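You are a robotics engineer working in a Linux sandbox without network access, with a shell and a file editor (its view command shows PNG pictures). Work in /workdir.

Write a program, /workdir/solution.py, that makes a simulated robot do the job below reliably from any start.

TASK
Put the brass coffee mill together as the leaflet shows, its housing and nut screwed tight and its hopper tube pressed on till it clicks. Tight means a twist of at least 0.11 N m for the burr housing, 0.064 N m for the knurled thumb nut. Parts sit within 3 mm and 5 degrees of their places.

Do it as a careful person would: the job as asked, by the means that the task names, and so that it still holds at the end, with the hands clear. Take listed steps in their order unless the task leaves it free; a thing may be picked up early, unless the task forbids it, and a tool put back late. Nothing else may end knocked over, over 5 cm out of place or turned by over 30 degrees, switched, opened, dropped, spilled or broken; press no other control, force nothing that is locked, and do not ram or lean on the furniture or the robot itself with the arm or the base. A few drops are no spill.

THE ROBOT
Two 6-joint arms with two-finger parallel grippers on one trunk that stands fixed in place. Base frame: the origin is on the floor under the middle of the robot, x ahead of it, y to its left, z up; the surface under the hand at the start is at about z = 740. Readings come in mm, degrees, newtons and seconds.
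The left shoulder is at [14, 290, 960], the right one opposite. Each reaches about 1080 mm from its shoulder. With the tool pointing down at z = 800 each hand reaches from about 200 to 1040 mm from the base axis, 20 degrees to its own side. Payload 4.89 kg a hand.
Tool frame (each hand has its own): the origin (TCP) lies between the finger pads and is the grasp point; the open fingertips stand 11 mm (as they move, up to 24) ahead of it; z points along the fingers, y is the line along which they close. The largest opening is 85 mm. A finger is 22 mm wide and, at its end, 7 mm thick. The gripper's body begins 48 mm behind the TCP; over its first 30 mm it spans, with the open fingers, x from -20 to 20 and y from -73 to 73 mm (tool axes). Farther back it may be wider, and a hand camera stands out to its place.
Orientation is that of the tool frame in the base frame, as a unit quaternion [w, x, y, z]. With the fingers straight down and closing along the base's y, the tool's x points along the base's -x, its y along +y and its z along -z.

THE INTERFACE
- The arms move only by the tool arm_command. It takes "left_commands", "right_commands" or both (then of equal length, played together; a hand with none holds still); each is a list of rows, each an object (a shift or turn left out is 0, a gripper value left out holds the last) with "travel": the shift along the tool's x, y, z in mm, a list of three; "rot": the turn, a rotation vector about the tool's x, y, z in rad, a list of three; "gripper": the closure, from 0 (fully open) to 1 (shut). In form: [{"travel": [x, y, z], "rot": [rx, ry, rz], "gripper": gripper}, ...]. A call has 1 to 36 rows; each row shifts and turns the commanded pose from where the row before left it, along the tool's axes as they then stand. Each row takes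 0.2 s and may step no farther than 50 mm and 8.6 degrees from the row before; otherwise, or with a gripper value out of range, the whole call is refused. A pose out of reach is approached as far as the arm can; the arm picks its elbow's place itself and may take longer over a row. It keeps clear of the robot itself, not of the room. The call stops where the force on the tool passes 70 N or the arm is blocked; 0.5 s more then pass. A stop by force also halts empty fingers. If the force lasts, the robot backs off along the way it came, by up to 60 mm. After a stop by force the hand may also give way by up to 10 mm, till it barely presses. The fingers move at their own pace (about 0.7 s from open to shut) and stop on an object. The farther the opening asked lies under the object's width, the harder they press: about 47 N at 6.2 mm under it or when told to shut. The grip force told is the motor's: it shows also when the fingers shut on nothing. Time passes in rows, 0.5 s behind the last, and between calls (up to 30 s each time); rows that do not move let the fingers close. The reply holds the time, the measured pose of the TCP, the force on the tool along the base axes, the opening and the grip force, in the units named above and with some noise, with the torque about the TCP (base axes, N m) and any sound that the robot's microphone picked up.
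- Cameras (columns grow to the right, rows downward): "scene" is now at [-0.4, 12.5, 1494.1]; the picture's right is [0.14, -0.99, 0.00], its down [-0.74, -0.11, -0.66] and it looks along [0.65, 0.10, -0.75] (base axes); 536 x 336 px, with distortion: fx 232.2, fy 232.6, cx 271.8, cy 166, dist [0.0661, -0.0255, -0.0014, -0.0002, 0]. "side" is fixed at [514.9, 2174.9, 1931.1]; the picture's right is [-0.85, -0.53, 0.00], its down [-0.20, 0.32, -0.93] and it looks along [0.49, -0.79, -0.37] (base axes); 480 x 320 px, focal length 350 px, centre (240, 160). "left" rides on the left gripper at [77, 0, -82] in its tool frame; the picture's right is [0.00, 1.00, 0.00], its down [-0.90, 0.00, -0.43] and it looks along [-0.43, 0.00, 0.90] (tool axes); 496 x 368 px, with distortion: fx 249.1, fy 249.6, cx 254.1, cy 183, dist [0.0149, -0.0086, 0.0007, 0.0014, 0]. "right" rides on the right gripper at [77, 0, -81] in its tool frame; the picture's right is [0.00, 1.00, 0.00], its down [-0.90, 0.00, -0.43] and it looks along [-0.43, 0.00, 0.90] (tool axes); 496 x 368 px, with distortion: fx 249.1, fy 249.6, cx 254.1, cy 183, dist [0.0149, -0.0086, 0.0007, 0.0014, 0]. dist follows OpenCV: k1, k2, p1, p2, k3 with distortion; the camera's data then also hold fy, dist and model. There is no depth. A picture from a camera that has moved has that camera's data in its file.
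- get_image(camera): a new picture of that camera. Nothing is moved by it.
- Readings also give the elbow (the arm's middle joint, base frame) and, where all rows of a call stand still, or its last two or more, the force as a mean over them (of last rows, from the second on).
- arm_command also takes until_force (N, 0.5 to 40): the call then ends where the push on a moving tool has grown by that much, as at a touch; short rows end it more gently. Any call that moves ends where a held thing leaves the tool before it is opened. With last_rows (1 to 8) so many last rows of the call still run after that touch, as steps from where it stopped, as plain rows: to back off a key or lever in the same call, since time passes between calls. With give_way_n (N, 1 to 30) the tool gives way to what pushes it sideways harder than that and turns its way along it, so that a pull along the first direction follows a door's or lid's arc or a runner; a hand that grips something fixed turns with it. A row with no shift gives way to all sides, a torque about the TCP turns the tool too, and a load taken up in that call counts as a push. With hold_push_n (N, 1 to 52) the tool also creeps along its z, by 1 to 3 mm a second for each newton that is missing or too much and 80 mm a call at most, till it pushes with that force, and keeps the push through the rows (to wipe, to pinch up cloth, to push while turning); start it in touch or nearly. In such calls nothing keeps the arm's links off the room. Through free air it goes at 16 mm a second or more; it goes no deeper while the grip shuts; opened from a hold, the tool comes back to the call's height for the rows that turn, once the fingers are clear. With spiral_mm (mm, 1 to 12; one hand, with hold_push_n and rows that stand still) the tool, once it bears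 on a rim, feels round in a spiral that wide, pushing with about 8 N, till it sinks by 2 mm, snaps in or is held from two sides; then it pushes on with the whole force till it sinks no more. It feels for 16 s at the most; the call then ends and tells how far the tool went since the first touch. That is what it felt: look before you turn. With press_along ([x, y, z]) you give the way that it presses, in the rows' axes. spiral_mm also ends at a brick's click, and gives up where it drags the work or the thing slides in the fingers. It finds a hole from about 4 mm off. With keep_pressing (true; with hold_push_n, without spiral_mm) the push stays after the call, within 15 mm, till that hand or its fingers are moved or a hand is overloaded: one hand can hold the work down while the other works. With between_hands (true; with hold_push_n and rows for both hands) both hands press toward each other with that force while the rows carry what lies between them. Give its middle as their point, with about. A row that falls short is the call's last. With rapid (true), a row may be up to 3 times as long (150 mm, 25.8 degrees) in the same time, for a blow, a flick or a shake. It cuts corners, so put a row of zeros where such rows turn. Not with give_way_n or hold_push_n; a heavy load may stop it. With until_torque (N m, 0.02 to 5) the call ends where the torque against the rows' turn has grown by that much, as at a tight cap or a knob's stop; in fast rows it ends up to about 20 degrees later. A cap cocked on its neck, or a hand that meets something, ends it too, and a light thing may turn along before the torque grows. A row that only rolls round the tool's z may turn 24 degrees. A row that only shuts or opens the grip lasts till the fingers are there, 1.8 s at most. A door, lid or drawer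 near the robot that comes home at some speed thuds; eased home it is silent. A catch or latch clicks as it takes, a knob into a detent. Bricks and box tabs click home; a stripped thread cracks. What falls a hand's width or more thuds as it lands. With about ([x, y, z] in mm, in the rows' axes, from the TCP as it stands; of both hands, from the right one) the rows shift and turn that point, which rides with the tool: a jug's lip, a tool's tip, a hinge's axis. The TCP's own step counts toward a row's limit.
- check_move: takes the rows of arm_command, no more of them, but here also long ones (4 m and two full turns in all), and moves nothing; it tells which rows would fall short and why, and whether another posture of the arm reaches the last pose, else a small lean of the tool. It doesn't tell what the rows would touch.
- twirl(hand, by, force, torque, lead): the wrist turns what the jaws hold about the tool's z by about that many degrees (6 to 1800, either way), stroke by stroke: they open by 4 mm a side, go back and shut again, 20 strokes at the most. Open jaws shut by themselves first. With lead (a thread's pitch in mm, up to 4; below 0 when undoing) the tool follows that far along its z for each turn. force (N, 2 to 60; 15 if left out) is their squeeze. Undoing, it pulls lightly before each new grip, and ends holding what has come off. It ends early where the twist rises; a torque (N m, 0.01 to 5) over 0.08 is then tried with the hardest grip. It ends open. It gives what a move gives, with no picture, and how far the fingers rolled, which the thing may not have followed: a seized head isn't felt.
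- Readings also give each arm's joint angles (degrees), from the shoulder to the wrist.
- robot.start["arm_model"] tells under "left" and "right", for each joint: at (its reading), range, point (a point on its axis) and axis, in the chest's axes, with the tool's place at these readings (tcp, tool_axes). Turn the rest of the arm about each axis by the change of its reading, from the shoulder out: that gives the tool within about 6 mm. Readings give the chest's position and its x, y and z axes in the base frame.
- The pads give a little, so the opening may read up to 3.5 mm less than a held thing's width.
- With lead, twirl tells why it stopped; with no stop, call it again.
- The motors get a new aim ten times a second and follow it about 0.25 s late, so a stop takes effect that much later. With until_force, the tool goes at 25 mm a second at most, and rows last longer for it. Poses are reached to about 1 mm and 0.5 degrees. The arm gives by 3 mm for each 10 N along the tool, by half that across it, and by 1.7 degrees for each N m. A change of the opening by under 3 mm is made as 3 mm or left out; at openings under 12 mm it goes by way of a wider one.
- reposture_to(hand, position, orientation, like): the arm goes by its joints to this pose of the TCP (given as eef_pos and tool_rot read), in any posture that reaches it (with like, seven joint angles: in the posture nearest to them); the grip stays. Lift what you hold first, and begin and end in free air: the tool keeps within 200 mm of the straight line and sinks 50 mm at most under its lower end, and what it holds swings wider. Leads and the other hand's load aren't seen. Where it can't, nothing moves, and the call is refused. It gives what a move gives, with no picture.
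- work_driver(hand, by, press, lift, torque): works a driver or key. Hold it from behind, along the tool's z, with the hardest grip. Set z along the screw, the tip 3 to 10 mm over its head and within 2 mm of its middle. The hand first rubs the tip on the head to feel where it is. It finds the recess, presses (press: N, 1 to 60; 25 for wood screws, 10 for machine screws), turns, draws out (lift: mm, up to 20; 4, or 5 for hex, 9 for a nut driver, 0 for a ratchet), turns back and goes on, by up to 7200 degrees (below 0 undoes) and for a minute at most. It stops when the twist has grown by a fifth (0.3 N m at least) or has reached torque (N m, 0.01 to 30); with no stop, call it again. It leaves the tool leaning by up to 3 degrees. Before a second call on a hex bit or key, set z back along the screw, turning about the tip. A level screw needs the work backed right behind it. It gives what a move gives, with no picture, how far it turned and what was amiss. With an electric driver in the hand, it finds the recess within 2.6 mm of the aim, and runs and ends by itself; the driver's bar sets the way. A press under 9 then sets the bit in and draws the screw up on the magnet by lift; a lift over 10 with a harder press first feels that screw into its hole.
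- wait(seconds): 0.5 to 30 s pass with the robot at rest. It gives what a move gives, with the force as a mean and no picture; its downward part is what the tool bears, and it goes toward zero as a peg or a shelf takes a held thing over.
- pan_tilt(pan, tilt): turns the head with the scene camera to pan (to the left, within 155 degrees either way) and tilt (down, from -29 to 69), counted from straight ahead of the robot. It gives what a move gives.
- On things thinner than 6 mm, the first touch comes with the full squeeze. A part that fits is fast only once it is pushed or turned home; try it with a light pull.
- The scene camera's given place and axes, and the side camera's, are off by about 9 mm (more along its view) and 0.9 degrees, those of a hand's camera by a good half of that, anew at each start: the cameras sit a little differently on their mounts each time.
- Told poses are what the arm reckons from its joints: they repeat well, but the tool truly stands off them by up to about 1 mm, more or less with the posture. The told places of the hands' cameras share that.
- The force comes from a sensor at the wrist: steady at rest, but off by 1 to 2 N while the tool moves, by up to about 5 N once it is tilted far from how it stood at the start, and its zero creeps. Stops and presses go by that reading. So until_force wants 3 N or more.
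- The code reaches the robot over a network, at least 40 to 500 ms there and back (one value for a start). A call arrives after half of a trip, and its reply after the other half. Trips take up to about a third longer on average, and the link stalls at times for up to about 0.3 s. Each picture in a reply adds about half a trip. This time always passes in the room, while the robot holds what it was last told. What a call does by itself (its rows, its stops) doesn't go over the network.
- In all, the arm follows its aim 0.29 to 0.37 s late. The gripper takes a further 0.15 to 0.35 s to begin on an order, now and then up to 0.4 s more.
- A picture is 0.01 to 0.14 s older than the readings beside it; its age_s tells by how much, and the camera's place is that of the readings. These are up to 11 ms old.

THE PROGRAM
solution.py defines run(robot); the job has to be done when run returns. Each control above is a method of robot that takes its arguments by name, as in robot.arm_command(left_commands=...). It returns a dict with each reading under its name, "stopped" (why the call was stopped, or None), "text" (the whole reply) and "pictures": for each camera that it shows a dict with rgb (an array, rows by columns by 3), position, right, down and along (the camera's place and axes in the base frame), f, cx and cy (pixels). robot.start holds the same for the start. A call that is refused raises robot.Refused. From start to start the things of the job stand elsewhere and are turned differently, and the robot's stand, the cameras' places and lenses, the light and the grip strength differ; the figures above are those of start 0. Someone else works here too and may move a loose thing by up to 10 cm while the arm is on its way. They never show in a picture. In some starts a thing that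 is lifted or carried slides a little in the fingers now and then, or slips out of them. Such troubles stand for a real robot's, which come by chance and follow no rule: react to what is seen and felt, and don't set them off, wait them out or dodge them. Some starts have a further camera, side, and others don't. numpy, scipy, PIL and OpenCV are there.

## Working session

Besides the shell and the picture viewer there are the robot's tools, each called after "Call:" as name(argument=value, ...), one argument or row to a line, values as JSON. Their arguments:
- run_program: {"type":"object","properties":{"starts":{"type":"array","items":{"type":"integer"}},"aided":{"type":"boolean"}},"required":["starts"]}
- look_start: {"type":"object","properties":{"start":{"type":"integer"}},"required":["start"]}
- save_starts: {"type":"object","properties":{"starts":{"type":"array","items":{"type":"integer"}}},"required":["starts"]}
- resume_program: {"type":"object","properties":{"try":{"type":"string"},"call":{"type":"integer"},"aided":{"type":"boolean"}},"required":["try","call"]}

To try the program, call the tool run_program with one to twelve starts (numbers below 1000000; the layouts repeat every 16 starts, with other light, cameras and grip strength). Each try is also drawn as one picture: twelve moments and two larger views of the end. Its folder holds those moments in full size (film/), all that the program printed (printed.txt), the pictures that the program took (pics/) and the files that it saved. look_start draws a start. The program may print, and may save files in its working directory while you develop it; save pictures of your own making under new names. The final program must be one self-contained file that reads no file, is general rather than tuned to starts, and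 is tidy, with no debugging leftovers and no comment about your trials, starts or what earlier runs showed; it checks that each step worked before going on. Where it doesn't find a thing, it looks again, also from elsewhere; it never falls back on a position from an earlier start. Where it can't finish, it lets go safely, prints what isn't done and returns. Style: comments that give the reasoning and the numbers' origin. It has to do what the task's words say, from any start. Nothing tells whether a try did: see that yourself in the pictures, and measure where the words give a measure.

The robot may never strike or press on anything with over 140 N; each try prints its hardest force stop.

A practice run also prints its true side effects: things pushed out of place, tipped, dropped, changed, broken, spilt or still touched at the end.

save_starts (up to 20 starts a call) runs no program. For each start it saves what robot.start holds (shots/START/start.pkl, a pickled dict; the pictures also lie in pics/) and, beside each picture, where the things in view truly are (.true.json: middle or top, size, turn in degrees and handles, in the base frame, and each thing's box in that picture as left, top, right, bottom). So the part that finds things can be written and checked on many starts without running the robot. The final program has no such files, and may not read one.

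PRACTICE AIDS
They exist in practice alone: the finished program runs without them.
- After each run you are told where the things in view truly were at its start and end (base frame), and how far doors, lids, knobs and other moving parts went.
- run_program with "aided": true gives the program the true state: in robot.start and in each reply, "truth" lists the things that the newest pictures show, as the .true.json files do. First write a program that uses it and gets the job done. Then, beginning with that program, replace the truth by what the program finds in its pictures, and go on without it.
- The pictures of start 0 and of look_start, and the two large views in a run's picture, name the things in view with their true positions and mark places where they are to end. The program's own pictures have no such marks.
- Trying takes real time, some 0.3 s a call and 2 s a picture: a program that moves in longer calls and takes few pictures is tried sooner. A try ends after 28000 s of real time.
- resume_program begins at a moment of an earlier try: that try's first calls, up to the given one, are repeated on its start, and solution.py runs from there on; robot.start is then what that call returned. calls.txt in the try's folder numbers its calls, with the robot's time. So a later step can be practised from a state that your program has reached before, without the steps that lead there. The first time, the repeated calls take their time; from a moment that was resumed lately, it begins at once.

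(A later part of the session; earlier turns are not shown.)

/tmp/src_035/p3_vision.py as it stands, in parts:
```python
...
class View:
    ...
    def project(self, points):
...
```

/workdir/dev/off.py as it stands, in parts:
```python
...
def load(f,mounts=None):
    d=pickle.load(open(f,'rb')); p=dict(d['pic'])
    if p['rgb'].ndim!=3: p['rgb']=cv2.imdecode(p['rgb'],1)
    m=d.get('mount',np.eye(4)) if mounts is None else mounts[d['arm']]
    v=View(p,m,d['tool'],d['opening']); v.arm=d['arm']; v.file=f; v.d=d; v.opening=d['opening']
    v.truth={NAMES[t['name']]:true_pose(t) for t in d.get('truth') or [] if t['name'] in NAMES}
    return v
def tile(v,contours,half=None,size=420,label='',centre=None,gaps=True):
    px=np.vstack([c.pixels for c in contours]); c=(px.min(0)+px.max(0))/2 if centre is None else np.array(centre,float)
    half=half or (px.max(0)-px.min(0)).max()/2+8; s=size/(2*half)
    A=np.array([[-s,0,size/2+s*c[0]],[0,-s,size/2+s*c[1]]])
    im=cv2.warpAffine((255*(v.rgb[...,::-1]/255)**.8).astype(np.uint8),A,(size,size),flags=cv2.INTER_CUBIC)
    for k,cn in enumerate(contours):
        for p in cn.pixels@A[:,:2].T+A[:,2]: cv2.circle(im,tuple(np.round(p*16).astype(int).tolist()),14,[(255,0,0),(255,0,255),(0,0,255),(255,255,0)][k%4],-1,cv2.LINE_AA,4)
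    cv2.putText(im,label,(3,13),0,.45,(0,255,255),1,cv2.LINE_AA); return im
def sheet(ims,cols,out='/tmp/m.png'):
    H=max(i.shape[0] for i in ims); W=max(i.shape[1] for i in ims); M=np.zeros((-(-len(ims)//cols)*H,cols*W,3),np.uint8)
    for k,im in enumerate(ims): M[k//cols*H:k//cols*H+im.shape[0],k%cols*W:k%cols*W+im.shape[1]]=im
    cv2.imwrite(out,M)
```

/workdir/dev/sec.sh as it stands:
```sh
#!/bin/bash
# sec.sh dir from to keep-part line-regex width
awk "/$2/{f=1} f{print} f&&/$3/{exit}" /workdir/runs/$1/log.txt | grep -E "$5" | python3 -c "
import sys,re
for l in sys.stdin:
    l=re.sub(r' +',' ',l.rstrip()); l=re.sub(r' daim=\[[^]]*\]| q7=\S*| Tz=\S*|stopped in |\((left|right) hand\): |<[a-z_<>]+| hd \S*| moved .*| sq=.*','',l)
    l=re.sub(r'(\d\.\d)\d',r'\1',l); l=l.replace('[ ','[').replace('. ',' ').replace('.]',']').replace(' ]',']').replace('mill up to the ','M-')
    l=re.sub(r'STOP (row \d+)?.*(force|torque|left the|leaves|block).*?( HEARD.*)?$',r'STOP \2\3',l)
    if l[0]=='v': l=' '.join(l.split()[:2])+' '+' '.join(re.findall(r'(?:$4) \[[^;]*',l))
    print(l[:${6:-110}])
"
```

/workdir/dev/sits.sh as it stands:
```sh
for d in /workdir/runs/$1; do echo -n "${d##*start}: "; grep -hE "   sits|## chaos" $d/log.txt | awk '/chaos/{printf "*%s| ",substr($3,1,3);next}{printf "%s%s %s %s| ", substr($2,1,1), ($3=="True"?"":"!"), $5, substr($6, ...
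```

Call:
run_program(
  starts=[113,115,118,119,121,123,125,126,127,128,130,132],
  aided=true,
)

```text
start 113: the program ran to its end; ended at 1034 s after 499 calls; force stops 0; side effects: none; picture: runs/035_start113/film.png
truly, at the start (base frame, mm): mill cup middle [830.0, 261.0, 762.0], turned 178.0 degrees; burr spindle middle [807.0, -154.0, 813.0], turned -70.0 degrees; ring burr middle [672.0, -62.0, 752.0], turned 77.0 degrees; domed lid middle [762.0, 68.0, 750.0], turned 72.0 degrees; mill crank middle [789.0, -306.0, 756.0], turned -71.0 degrees; burr housing middle [843.0, -51.0, 756.0], turned -63.0 degrees; hopper tube middle [690.0, 222.0, 765.0], turned 138.0 degrees; knurled thumb nut middle [891.0, 104.0, 746.0], turned -115.0 degrees; spindle block middle [807.0, -154.0, 749.0], turned -70.0 degrees
truly, at the end (base frame, mm): mill cup middle [629.0, 12.0, 762.0], turned 88.0 degrees; ring burr middle [629.0, 12.0, 807.0], turned 57.0 degrees; domed lid middle [630.0, 12.0, 881.0], turned 54.0 degrees; mill crank middle [594.0, 4.0, 907.0], turned -167.0 degrees; burr housing middle [629.0, 12.0, 793.0], turned -152.0 degrees; hopper tube middle [629.0, 12.0, 839.0], turned 90.0 degrees; knurled thumb nut middle [629.0, 12.0, 912.0], turned 59.0 degrees
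t=62 Trying again: the cup is not where it was.
t=307 Trying again: the ring is not in the fingers.
t=398 Trying again: the tube is not in the fingers.
t=587 Trying again: the crank is not in the fingers.
t=648 Trying again: the crank is not in the fingers.
t=798 Trying again: the nut is not in the fingers.
t=1034 end cpu 83 calls 498

start 115: the program ran to its end; ended at 764 s after 341 calls; force stops 0; side effects: none; picture: runs/035_start115/film.png
truly, at the start (base frame, mm): mill cup middle [815.0, -75.0, 762.0], turned 157.0 degrees; burr spindle middle [957.0, 9.0, 813.0], turned -69.0 degrees; ring burr middle [838.0, 46.0, 752.0], turned 167.0 degrees; domed lid middle [686.0, 90.0, 750.0], turned -143.0 degrees; mill crank middle [905.0, -259.0, 756.0], turned -167.0 degrees; burr housing middle [682.0, 1.0, 756.0], turned 145.0 degrees; hopper tube middle [903.0, 228.0, 765.0], turned 134.0 degrees; knurled thumb nut middle [924.0, 125.0, 746.0], turned 69.0 degrees
truly, at the end (base frame, mm): mill cup middle [680.0, -92.0, 762.0], turned 161.0 degrees; burr spindle middle [680.0, -92.0, 847.0], turned -77.0 degrees; ring burr middle [680.0, -92.0, 807.0], turned -152.0 degrees; domed lid middle [680.0, -92.0, 881.0], turned -116.0 degrees; mill crank middle [644.0, -100.0, 907.0], turned -167.0 degrees; burr housing middle [680.0, -92.0, 793.0], turned 179.0 degrees; hopper tube middle [680.0, -92.0, 839.0], turned 73.0 degrees; knurled thumb nut middle [679.0, -92.0, 912.0], turned -37.0 degrees
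t=764 end cpu 51 calls 340

start 118: the program ran to its end; ended at 906 s after 393 calls; force stops 0; side effects: none; picture: runs/035_start118/film.png
truly, at the start (base frame, mm): mill cup middle [779.0, 4.0, 762.0], turned 1.0 degrees; burr spindle middle [918.0, -119.0, 813.0], turned -96.0 degrees; ring burr middle [817.0, -99.0, 752.0], turned 25.0 degrees; domed lid middle [756.0, 215.0, 750.0], turned 135.0 degrees; mill crank middle [804.0, -228.0, 756.0], turned 19.0 degrees; burr housing middle [853.0, 143.0, 756.0], turned -44.0 degrees; hopper tube middle [653.0, 32.0, 765.0], turned 80.0 degrees; knurled thumb nut middle [948.0, 56.0, 746.0], turned 142.0 degrees
truly, at the end (base frame, mm): mill cup middle [677.0, -71.0, 762.0], turned -11.0 degrees; domed lid middle [677.0, -71.0, 881.0], turned 150.0 degrees; mill crank middle [640.0, -74.0, 907.0], turned -175.0 degrees; burr housing middle [677.0, -71.0, 793.0], turned 169.0 degrees; hopper tube middle [677.0, -71.0, 839.0], turned 60.0 degrees; knurled thumb nut middle [676.0, -71.0, 912.0], turned -107.0 degrees
t=378 Trying again: the spindle did not sit right.
t=906 end cpu 55 calls 392

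start 119: the program ran to its end; ended at 966 s after 427 calls; force stops 0; side effects: none; picture: runs/035_start119/film.png
truly, at the start (base frame, mm): mill cup middle [810.0, 150.0, 762.0], turned -42.0 degrees; burr spindle middle [664.0, -55.0, 813.0], turned -80.0 degrees; ring burr middle [707.0, -240.0, 752.0], turned -149.0 degrees; domed lid middle [582.0, 126.0, 750.0], turned 85.0 degrees; mill crank middle [507.0, -76.0, 756.0], turned 161.0 degrees; burr housing middle [586.0, 277.0, 756.0], turned 80.0 degrees; hopper tube middle [682.0, 130.0, 765.0], turned 50.0 degrees; knurled thumb nut middle [743.0, -33.0, 746.0], turned 19.0 degrees; spindle block middle [664.0, -55.0, 749.0], turned -80.0 degrees
truly, at the end (base frame, mm): mill cup middle [560.0, 31.0, 762.0], turned 28.0 degrees; burr spindle middle [559.0, 31.0, 847.0], turned -120.0 degrees; domed lid middle [559.0, 31.0, 881.0], turned 115.0 degrees; mill crank middle [528.0, 49.0, 906.0], turned 150.0 degrees; burr housing middle [560.0, 31.0, 793.0], turned 126.0 degrees; hopper tube middle [560.0, 31.0, 839.0], turned -7.0 degrees; knurled thumb nut middle [670.0, -26.0, 765.0], turned 20.0 degrees
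t=103 Trying again: the housing is not in the fingers.
t=425 Trying again: the tube is not where it was.
t=468 Trying again: the tube is not in the fingers.
t=734 Trying again: the nut is not in the fingers.
t=786 Trying again: the nut is nowhere to be seen.
t=789 Trying again: the nut has not been found yet.
t=844 Trying again: the nut is nowhere to be seen.
t=847 Trying again: the nut has not been found yet.
t=901 Trying again: the nut is nowhere to be seen.
t=904 Trying again: the nut has not been found yet.
t=955 Trying again: the nut is nowhere to be seen.
t=959 Stopped: the nut has not been found yet. Not done: screw the thumb nut on.
t=966 end cpu 72 calls 426

start 121: the program ran to its end; ended at 751 s after 354 calls; force stops 0; side effects: none; picture: runs/035_start121/film.png
truly, at the start (base frame, mm): mill cup middle [643.0, 277.0, 762.0], turned 131.0 degrees; burr spindle middle [729.0, 135.0, 813.0], turned -100.0 degrees; ring burr middle [634.0, 140.0, 752.0], turned -176.0 degrees; domed lid middle [516.0, 318.0, 750.0], turned -148.0 degrees; mill crank middle [775.0, 243.0, 756.0], turned 17.0 degrees; burr housing middle [678.0, 543.0, 756.0], turned -73.0 degrees; hopper tube middle [671.0, 406.0, 765.0], turned 81.0 degrees; knurled thumb nut middle [553.0, 155.0, 746.0], turned 94.0 degrees; spindle block middle [729.0, 135.0, 749.0], turned -100.0 degrees
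truly, at the end (base frame, mm): mill cup middle [637.0, 0.0, 762.0], turned 74.0 degrees; burr spindle middle [637.0, 0.0, 847.0], turned 7.0 degrees; ring burr middle [637.0, 0.0, 807.0], turned -70.0 degrees; domed lid middle [637.0, -1.0, 881.0], turned -73.0 degrees; mill crank middle [601.0, -5.0, 907.0], turned -173.0 degrees; burr housing middle [637.0, 0.0, 793.0], turned -25.0 degrees; hopper tube middle [637.0, 0.0, 839.0], turned -60.0 degrees; knurled thumb nut middle [636.0, -1.0, 912.0], turned -32.0 degrees
t=458 Trying again: the crank is not where it was.
t=751 end cpu 56 calls 353

start 123: the program ran to its end; ended at 896 s after 382 calls; force stops 0; side effects: none; picture: runs/035_start123/film.png
truly, at the start (base frame, mm): mill cup middle [722.0, 293.0, 762.0], turned -77.0 degrees; burr spindle middle [855.0, -143.0, 813.0], turned -61.0 degrees; ring burr middle [790.0, -52.0, 752.0], turned 23.0 degrees; domed lid middle [886.0, 54.0, 750.0], turned -118.0 degrees; mill crank middle [639.0, -152.0, 756.0], turned -52.0 degrees; burr housing middle [832.0, 169.0, 756.0], turned 73.0 degrees; hopper tube middle [683.0, -20.0, 765.0], turned 114.0 degrees; knurled thumb nut middle [788.0, 30.0, 746.0], turned -150.0 degrees; spindle block middle [855.0, -143.0, 749.0], turned -61.0 degrees
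truly, at the end (base frame, mm): mill cup middle [618.0, 58.0, 762.0], turned -130.0 degrees; burr spindle middle [618.0, 58.0, 847.0], turned 14.0 degrees; ring burr middle [618.0, 58.0, 807.0], turned 40.0 degrees; domed lid middle [618.0, 57.0, 881.0], turned -103.0 degrees; mill crank middle [583.0, 48.0, 907.0], turned -166.0 degrees; burr housing middle [618.0, 58.0, 793.0], turned -101.0 degrees; hopper tube middle [618.0, 58.0, 839.0], turned -37.0 degrees; knurled thumb nut middle [618.0, 57.0, 912.0], turned -165.0 degrees
t=594 Trying again: the crank is not in the fingers.
t=895 end cpu 59 calls 381

start 125: the program ran to its end; ended at 761 s after 372 calls; force stops 0; side effects: none; picture: runs/035_start125/film.png
truly, at the start (base frame, mm): mill cup middle [797.0, 163.0, 762.0], turned 80.0 degrees; burr spindle middle [810.0, -191.0, 813.0], turned -73.0 degrees; ring burr middle [599.0, -57.0, 752.0], turned -105.0 degrees; domed lid middle [572.0, 148.0, 750.0], turned 108.0 degrees; mill crank middle [538.0, -406.0, 756.0], turned -103.0 degrees; burr housing middle [761.0, -35.0, 756.0], turned -42.0 degrees; hopper tube middle [611.0, 34.0, 765.0], turned -131.0 degrees; knurled thumb nut middle [837.0, -267.0, 746.0], turned 172.0 degrees; spindle block middle [810.0, -191.0, 749.0], turned -73.0 degrees
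truly, at the end (base frame, mm): mill cup middle [710.0, 52.0, 762.0], turned 99.0 degrees; burr spindle middle [710.0, 52.0, 847.0], turned -57.0 degrees; domed lid middle [710.0, 52.0, 881.0], turned -134.0 degrees; mill crank middle [679.0, 32.0, 907.0], turned -147.0 degrees; burr housing middle [710.0, 52.0, 793.0], turned -38.0 degrees; hopper tube middle [710.0, 52.0, 839.0], turned -91.0 degrees; knurled thumb nut middle [709.0, 51.0, 912.0], turned 85.0 degrees
t=82 Trying again: the housing is not where it was.
t=761 end cpu 56 calls 371

start 126: the program ran to its end; ended at 797 s after 400 calls; force stops 0; side effects: none; picture: runs/035_start126/film.png
truly, at the start (base frame, mm): mill cup middle [780.0, 32.0, 762.0], turned 124.0 degrees; burr spindle middle [925.0, 21.0, 813.0], turned -50.0 degrees; ring burr middle [693.0, -92.0, 752.0], turned -104.0 degrees; domed lid middle [872.0, 388.0, 750.0], turned 94.0 degrees; mill crank middle [921.0, -212.0, 756.0], turned 65.0 degrees; burr housing middle [705.0, 304.0, 756.0], turned -78.0 degrees; hopper tube middle [913.0, 185.0, 765.0], turned -66.0 degrees; knurled thumb nut middle [964.0, 113.0, 746.0], turned -166.0 degrees
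truly, at the end (base frame, mm): mill cup middle [679.0, 1.0, 762.0], turned 126.0 degrees; burr spindle middle [679.0, 1.0, 847.0], turned 66.0 degrees; ring burr middle [679.0, 1.0, 807.0], turned -106.0 degrees; domed lid middle [679.0, 1.0, 881.0], turned 33.0 degrees; mill crank middle [664.0, -32.0, 907.0], turned -114.0 degrees; burr housing middle [679.0, 1.0, 793.0], turned 43.0 degrees; hopper tube middle [679.0, 1.0, 839.0], turned 22.0 degrees; knurled thumb nut middle [679.0, 0.0, 912.0], turned -76.0 degrees
t=516 Trying again: the crank is not in the fingers.
t=797 end cpu 61 calls 399

start 127: the program ran to its end; ended at 726 s after 359 calls; force stops 0; side effects: none; picture: runs/035_start127/film.png
truly, at the start (base frame, mm): mill cup middle [802.0, 173.0, 762.0], turned -159.0 degrees; burr spindle middle [830.0, 30.0, 813.0], turned -103.0 degrees; ring burr middle [650.0, 14.0, 752.0], turned -130.0 degrees; domed lid middle [774.0, 510.0, 750.0], turned 157.0 degrees; mill crank middle [600.0, 219.0, 756.0], turned 56.0 degrees; burr housing middle [848.0, 334.0, 756.0], turned -27.0 degrees; hopper tube middle [689.0, 371.0, 765.0], turned 23.0 degrees; knurled thumb nut middle [950.0, -168.0, 746.0], turned 40.0 degrees; spindle block middle [830.0, 30.0, 749.0], turned -103.0 degrees
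truly, at the end (base frame, mm): mill cup middle [609.0, -59.0, 762.0], turned 172.0 degrees; domed lid middle [609.0, -59.0, 881.0], turned 125.0 degrees; mill crank middle [573.0, -60.0, 907.0], turned -178.0 degrees; burr housing middle [609.0, -59.0, 793.0], turned -56.0 degrees; hopper tube middle [609.0, -59.0, 839.0], turned -65.0 degrees; knurled thumb nut middle [608.0, -59.0, 912.0], turned -108.0 degrees
t=305 Trying again: the tube is not where it was.
t=726 end cpu 56 calls 358

start 128: the program ran to its end; ended at 899 s after 424 calls; force stops 0; side effects: none; picture: runs/035_start128/film.png
truly, at the start (base frame, mm): mill cup middle [888.0, -241.0, 762.0], turned 6.0 degrees; burr spindle middle [818.0, -107.0, 813.0], turned -99.0 degrees; ring burr middle [609.0, 146.0, 752.0], turned -84.0 degrees; domed lid middle [659.0, 332.0, 750.0], turned 157.0 degrees; mill crank middle [688.0, -244.0, 756.0], turned -55.0 degrees; burr housing middle [836.0, 10.0, 756.0], turned -113.0 degrees; hopper tube middle [602.0, 74.0, 765.0], turned -7.0 degrees; knurled thumb nut middle [565.0, -159.0, 746.0], turned -163.0 degrees; spindle block middle [818.0, -107.0, 749.0], turned -99.0 degrees
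truly, at the end (base frame, mm): mill cup middle [639.0, -21.0, 762.0], turned 11.0 degrees; burr spindle middle [639.0, -21.0, 847.0], turned -169.0 degrees; ring burr middle [639.0, -21.0, 807.0], turned -87.0 degrees; domed lid middle [639.0, -22.0, 881.0], turned -159.0 degrees; mill crank middle [603.0, -28.0, 907.0], turned -169.0 degrees; burr housing middle [639.0, -21.0, 793.0], turned -156.0 degrees; hopper tube middle [639.0, -21.0, 839.0], turned -65.0 degrees; knurled thumb nut middle [638.0, -22.0, 912.0], turned 9.0 degrees
t=326 Trying again: the tube is not in the fingers.
t=541 Trying again: the crank is not in the fingers.
t=566 Trying again: the crank is not where it was.
t=659 Trying again: the nut is not in the fingers.
t=899 end cpu 67 calls 423

start 130: the program ran to its end; ended at 831 s after 354 calls; force stops 0; side effects: none; picture: runs/035_start130/film.png
truly, at the start (base frame, mm): mill cup middle [852.0, -196.0, 762.0], turned -36.0 degrees; burr spindle middle [684.0, -5.0, 813.0], turned -101.0 degrees; ring burr middle [588.0, 124.0, 752.0], turned 45.0 degrees; domed lid middle [613.0, 450.0, 750.0], turned -66.0 degrees; mill crank middle [810.0, -89.0, 756.0], turned -20.0 degrees; burr housing middle [715.0, 203.0, 756.0], turned 108.0 degrees; hopper tube middle [848.0, 181.0, 765.0], turned -15.0 degrees; knurled thumb nut middle [721.0, 67.0, 746.0], turned -47.0 degrees; spindle block middle [684.0, -5.0, 749.0], turned -101.0 degrees; leaflet middle [1033.0, 182.0, 873.0], turned -88.0 degrees
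truly, at the end (base frame, mm): mill cup middle [559.0, 39.0, 762.0], turned -17.0 degrees; burr spindle middle [559.0, 40.0, 847.0], turned 142.0 degrees; ring burr middle [559.0, 39.0, 807.0], turned 60.0 degrees; domed lid middle [559.0, 40.0, 881.0], turned -21.0 degrees; mill crank middle [582.0, 69.0, 907.0], turned 52.0 degrees; burr housing middle [559.0, 39.0, 793.0], turned -128.0 degrees; hopper tube middle [559.0, 39.0, 839.0], turned -113.0 degrees; knurled thumb nut middle [559.0, 40.0, 912.0], turned -71.0 degrees
t=831 end cpu 57 calls 353

start 132: the program ran to its end; ended at 941 s after 419 calls; force stops 0; side effects: none; picture: runs/035_start132/film.png
truly, at the start (base frame, mm): mill cup middle [816.0, 189.0, 762.0], turned -2.0 degrees; burr spindle middle [817.0, -201.0, 813.0], turned -126.0 degrees; ring burr middle [610.0, -179.0, 752.0], turned 165.0 degrees; domed lid middle [631.0, -68.0, 750.0], turned -17.0 degrees; mill crank middle [565.0, -391.0, 756.0], turned -112.0 degrees; burr housing middle [710.0, 23.0, 756.0], turned -76.0 degrees; hopper tube middle [512.0, -10.0, 765.0], turned 88.0 degrees; knurled thumb nut middle [707.0, -238.0, 746.0], turned -138.0 degrees; spindle block middle [817.0, -200.0, 749.0], turned -126.0 degrees
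truly, at the end (base frame, mm): mill cup middle [610.0, 23.0, 762.0], turned -34.0 degrees; domed lid middle [610.0, 23.0, 881.0], turned -64.0 degrees; mill crank middle [575.0, 12.0, 907.0], turned -163.0 degrees; burr housing middle [610.0, 23.0, 793.0], turned -78.0 degrees; hopper tube middle [610.0, 23.0, 839.0], turned -54.0 degrees; knurled thumb nut middle [609.0, 22.0, 912.0], turned -46.0 degrees
t=506 Trying again: the tube does not go in.
t=941 end cpu 64 calls 418
```

```bash
cd /workdir; dev/sits.sh '035*' | cut -c1-150; dev/sec.sh 035_start119 "put the crank on" "nut is not in" nut "^c.*(take|travel)|^v" 120 | tail -6; echo; dev/sec.sh 035_start118 "screw the burr" "put the spindle in" spindle "feed|let_go|sits|^##|straighten|fit spot_load" 100 | grep -v "centre\|fit spot " | tail -16; echo; dev/sec.sh 035_start132 "put the ring" "does not go in" "tube|spindle" "STOP|fit spot_load|inhand|^v.*bring|spot_spindle" 125 | tail -20
```

```text
113: h 0 .61| h 0 .59| s 2.5 .58| r 0.5 .61| t 0 .73| t 0.5 .64| l 0 .52| c -1 .55| n 0.5 .63| n -0.5 .46| 
115: h -0.5 .59| h 0 .55| s 0 .44| r 0 .65| t 0.5 .64| t 0.5 .58| l 0.5 .48| c 0 .53| n -0.5 .46| n -0.5 .47| 
118: h -0.5 .55| h 0 .52| s! 14.5 .45| s 2.5 .53| r 0 .65| t -0.5 .67| t -0.5 .62| l -0.5 .55| c 1 .43| n 0.5 .59| n -0.5 .59| 
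119: h -0.5 .55| h 0.5 .50| s 2 .55| r 0.5 .64| t 0 .68| t 0.5 .63| l -0.5 .52| c -1 .43| 
121: h 0 .61| h 0 .55| s 0 .55| r 0 .61| t 0 .65| t -0.5 .55| l 0 .51| c -0.5 .42| n 0.5 .54| n 0.5 .55| 
123: h -0.5 .57| h 0 .61| s 0 .49| r 0.5 .57| t 0.5 .68| t 0.5 .62| l 0 .51| c 0.5 .49| n -0.5 .45| n -0.5 .48| 
125: h 0 .57| h 0.5 .49| s 0 .53| r 0 .69| t -0.5 .74| t 0 .62| l 0 .48| c 1 .45| n 0.5 .54| n 0 .54| 
126: h 0 .57| h 0.5 .55| s 1 .56| r 0.5 .62| t 0.5 .78| t 0.5 .67| l 0 .49| c -0.5 .37| n 1 .57| n 0.5 .46| 
127: h 0 .62| h 0.5 .58| s 0.5 .55| r 0 .67| t 1 .63| t 1 .60| l 0 .55| c -0.5 .47| n 1 .49| n 0 .57| 
128: h 0 .57| h 0 .55| s 0.5 .50| r 0.5 .73| t -0.5 .77| t 0.5 .70| l 0 .52| c 0 .47| n 0 .52| n -1.5 .52| 
130: h 0.5 .61| h 0.5 .58| s 2 .52| r 0.5 .66| t 0.5 .72| t 1 .65| l 0.5 .52| c 0.5 .45| n 0 .53| n 0 .59| 
132: h -0.5 .53| h 0 .51| s 2 .52| r 0 .69| t 0 .81| t 0.5 .72| l 0 .54| c 0 .45| n -0.5 .62| n -1.5 .52| 
c302 t=723.7 r reach_for n=1 p=[746.9 -39.5 800.3] yaw=-59.9 w=47.1 g=0.1 F=[1.4 -0.1 0.1]
c303 t=726.1 r reach_for n=7 p=[747.1 -39.7 768.9] yaw=-60.1 w=47.1 g=0.2 F=[1.1 -0.1 0]
v075 reach_for nut [743, -33] z740 y19 t0
c305 t=729.2 r jaws n=1 p=[747 -39.6 768.2] yaw=-60.1 w=18.8 g=50.9 F=[1.4 -0.3 0.0]
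c306 t=730.9 r take n=3 p=[746.1 -39.6 793.1] yaw=-60.1 w=18.8 g=51.2 F=[0.8 0 -1.2]
c307 t=733.8 r travel n=17 p=[619.3 -27.8 823] yaw=-45.2 w=0.0 g=41.1 F=[2 0.3 0] STOP left the

 sits spindle False lift 14.5 s=0.4 min 0.3
c151 t=350.8 l travel n=23 p=[676 -63.8 921.8] yaw=-255.1 w=36.9 g=0.1 F=[-0.9 -0.3 0.2]
c152 t=353.8 l straighten n=10 p=[675.7 -63.7 876.6] yaw=-255.1 w=36.9 g=0.0 F=[-0.8 -0.5 0]
c153 t=355.8 l jaws n=1 p=[675.5 -63.9 876.7] yaw=-254.7 w=8.7 g=27.3 F=[-1.2 -0.4 0.3]
v038 let_go spindle [677, -71] z779 y-30 t0
 fit spot_spindle ? s=0.6 [677.0 -70.3 779.0] tilt [0 -0]
c156 t=367.0 l travel n=36 p=[610.8 -21.8 952.3] yaw=-103.2 w=37.2 g=0.1 F=[0 0.8 1]
c157 t=371.4 l travel n=17 p=[670.3 -72.5 922.1] yaw=-164.8 w=37.2 g=0.1 F=[0.8 1.4 1.1]
c158 t=374.4 l straighten n=10 p=[670.8 -72.5 877.2] yaw=-164.8 w=37.2 g=0.1 F=[0 1.7 0.8]
c159 t=376.4 l jaws n=1 p=[670.7 -72.5 877.1] yaw=-164.7 w=8.7 g=27.5 F=[0.1 1.6 0.8]
v039 let_go spindle [677, -74] z778 y-30 t3
 fit spot_spindle ? s=0.6 [677.3 -70.8 778.9] tilt [2.9 0.2]
## t=378 Trying again: the spindle did not sit right.
v040 side_views spindle [677, -74] z778 y-30 t3
 sits spindle True lift 2.5 s=0.5 min 0.4
## t=388 Done: put the spindle in

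c166 t=394.4 r put_down n=17 p=[548 -94.7 779.5] yaw=-31.2 w=50.4 g=43.0 F=[-2.9 -2.1 4.5] STOP force
v042 views_of_load spindle [609, 22] z779 y1 t0 tube [574, -44] z820 y-126 t1
 inhand tube [0.8 0.1 0.8] tilt 1
 fit spot_load tube s=0.7 [573.7 -44.6 819.5] tilt [-0.3 0.0]
 fit spot_spindle ? s=0.5 [608.5 21.6 779] tilt [-0.0 -0.0]
v043 bring spindle [609, 22] z779 y1 t0 tube [609, 22] z925 y-126 t1
 inhand tube [0.7 0.4 0.6] tilt 1
 fit spot_load tube s=0.7 [608.2 21.4 924.8] tilt [-0.4 0.1]
 fit spot_spindle ? s=0.4 [601.3 18.2 779] tilt [0.1 -0.0]
c182 t=438.5 r feed n=20 p=[599.1 13.1 924.3] yaw=-118.4 w=50.4 g=43.7 F=[-1.5 -1.4 1] STOP force
c186 t=444.1 r feed n=20 p=[598.1 13.1 924.6] yaw=-118.7 w=50.4 g=43.3 F=[-0.7 -0.8 1.6] STOP force
c192 t=452.2 r feed n=20 p=[598.4 13.6 924.4] yaw=-118.8 w=50.4 g=43.6 F=[-1 -0.4 1.1] STOP force
c196 t=457.8 r feed n=20 p=[598.8 14.2 923.6] yaw=-118.3 w=50.4 g=43.4 F=[-1 -1.1 1.1] STOP force
c201 t=464.7 r feed n=20 p=[599.6 14 923.9] yaw=-118.3 w=50.4 g=43.5 F=[-0.8 -1.5 1.2] STOP force
c205 t=470.3 r feed n=20 p=[598.3 13.6 924.2] yaw=-118.9 w=50.4 g=43.2 F=[-0.8 -0.9 1.2] STOP force
c209 t=475.8 r feed n=20 p=[597.7 14 924.7] yaw=-118.5 w=50.4 g=43.7 F=[-1.2 -0.4 1.1] STOP force
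c215 t=483.8 r feed n=20 p=[598 11.4 925.2] yaw=-118.6 w=50.4 g=43.2 F=[-1.2 -0.7 1.6] STOP force
c219 t=489.4 r feed n=20 p=[599 14.7 923.5] yaw=-118.6 w=50.4 g=43.3 F=[-1.1 -1.3 1.9] STOP force
c223 t=496.5 r feed n=20 p=[597.4 10.8 911.8] yaw=-118.6 w=50.4 g=43.0 F=[-0.5 -0.8 1] STOP force
c229 t=505.2 r feed n=20 p=[600 15.3 922.9] yaw=-118.2 w=50.4 g=43.6 F=[-1.1 -1.3 1.4] STOP force
```

```bash
cd /workdir && cat dev/fd.py; grep -A12 "nut is not in" runs/035_start119/log.txt | grep -o "^v[0-9]* [a-z]*" | head -3;  grep -A40 "chaos nut" runs/034_start98/log.txt | grep -o "^v[0-9]* overview" | head -3
cat > /tmp/a.py <<'E'
exec(open('/workdir/dev/off.py').read())
ims=[]
for d,n in (('035_start119',76),('035_start119',77),('034_start98',int(sys.argv[1]))):
    v=load(glob.glob(f'/workdir/runs/{d}/v{n:03d}_*')[0]); p=v.project(v.d['parts']['block'][:3,3]+10*Z)
    class E: pixels=np.array([[-99,-99.]])
    ims.append(tile(v,[E],45,200,'',p)); M=v.colours
    v.rgb=np.float32(sum(M[k][...,None]*np.array(c) for k,c in dict(table=(0,90,0),brass=(250,160,0),wood=(120,0,0),steel=(0,0,250),dark=(0,60,0)).items())).clip(0,255); ims.append(tile(v,[E],45,200,'',p))
sheet(ims,6)
E
python3 /tmp/a.py $(grep -A40 "chaos nut" runs/034_start98/log.txt | grep -o "^v[0-9]* overview" | head -1 | cut -c2-4 | sed 's/^0*//')
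```

```text
# fd.py 'globs' : re-run detection on the logged find episodes
exec(open('/workdir/dev/off.py').read())
import re,time
_j=judge; LOG=[]
def judge(views,name,g,k):
    r=_j(views,name,g,k); LOG.append((sys._getframe(1).f_locals.get('cover'),r[1],r[0],name)); return r
def episodes(d):
    name=None; cur=[]
    for l in open(d+'/log.txt'):
        if l[0]=='v' and re.match(r'v\d+ (overview|side_views)<(find|survey)',l) and name: cur.append(l[:4])
        elif cur and (l[0] in 'v#'): yield name,cur; cur=[]
        m=re.match(r'## t=\d+ Trying again: the (.*?) (is not|has not)',l) or re.match(r'   sits (\w+) False',l)
        if m: name=m[1]
def show(n,F): return f"t{tilt(F):.0f}h{heading(F[:3,2] if 45<tilt(F)<135 else F[:3,0]):.0f}"
if __name__=='__main__':
  for d in sorted(sum((glob.glob('/workdir/runs/'+a) for a in sys.argv[1:]),[])):
    seen=set()
    for name,ns in episodes(d):
        V=[load(glob.glob(f'{d}/{n}_*')[0]) for n in ns]
        O=[v for v in V if 'overview' in v.file]; S=[v for v in V if 'side' in v.file][-2:]
        tr={}; [tr.update(v.truth) for v in V]; T=tr.get(name); tt=[(t['tilt'],t['centre']) for v in V for t in v.d['truth'] or [] if NAMES.get(t['name'])==name]
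        key=(name,str(np.round(np.array(tt[-1][1])/20)) if tt else '')
        if key in seen: continue
        seen.add(key)
        names=[name,'block'] if name=='spindle' else [name]
        known={k:f for k,f in V[0].d['parts'].items() if k not in names}
        o=f"{d.split('/')[-1][1:].replace('start','')} {ns[0]} {name} "+(f"t{tt[-1][0]} z{tt[-1][1][2]:.0f}" if tt else '?'); near=None
        for W in (O,O+S) if S else (O,):
            LOG.clear(); F=detect(W,names,known,True,near)
            o+=' | '+' '.join(f"{100*c:.0f}+{100*s:.0f}{show(n,G)}"+('X' if tt and norm((placed(G,MIDDLE[n])-tt[-1][1])[:2])>15 else '') for c,s,G,n in sorted([x for x in LOG if x[3]==name],key=lambda x:-x[0]-x[1])[:3])
            if name not in F: o+=' NONE'; break
            near=placed(F[name],MIDDLE[name])
        print(o,flush=True)
v076 overview
v077 overview
v078 overview
v185 overview
v186 overview
v187 overview
```

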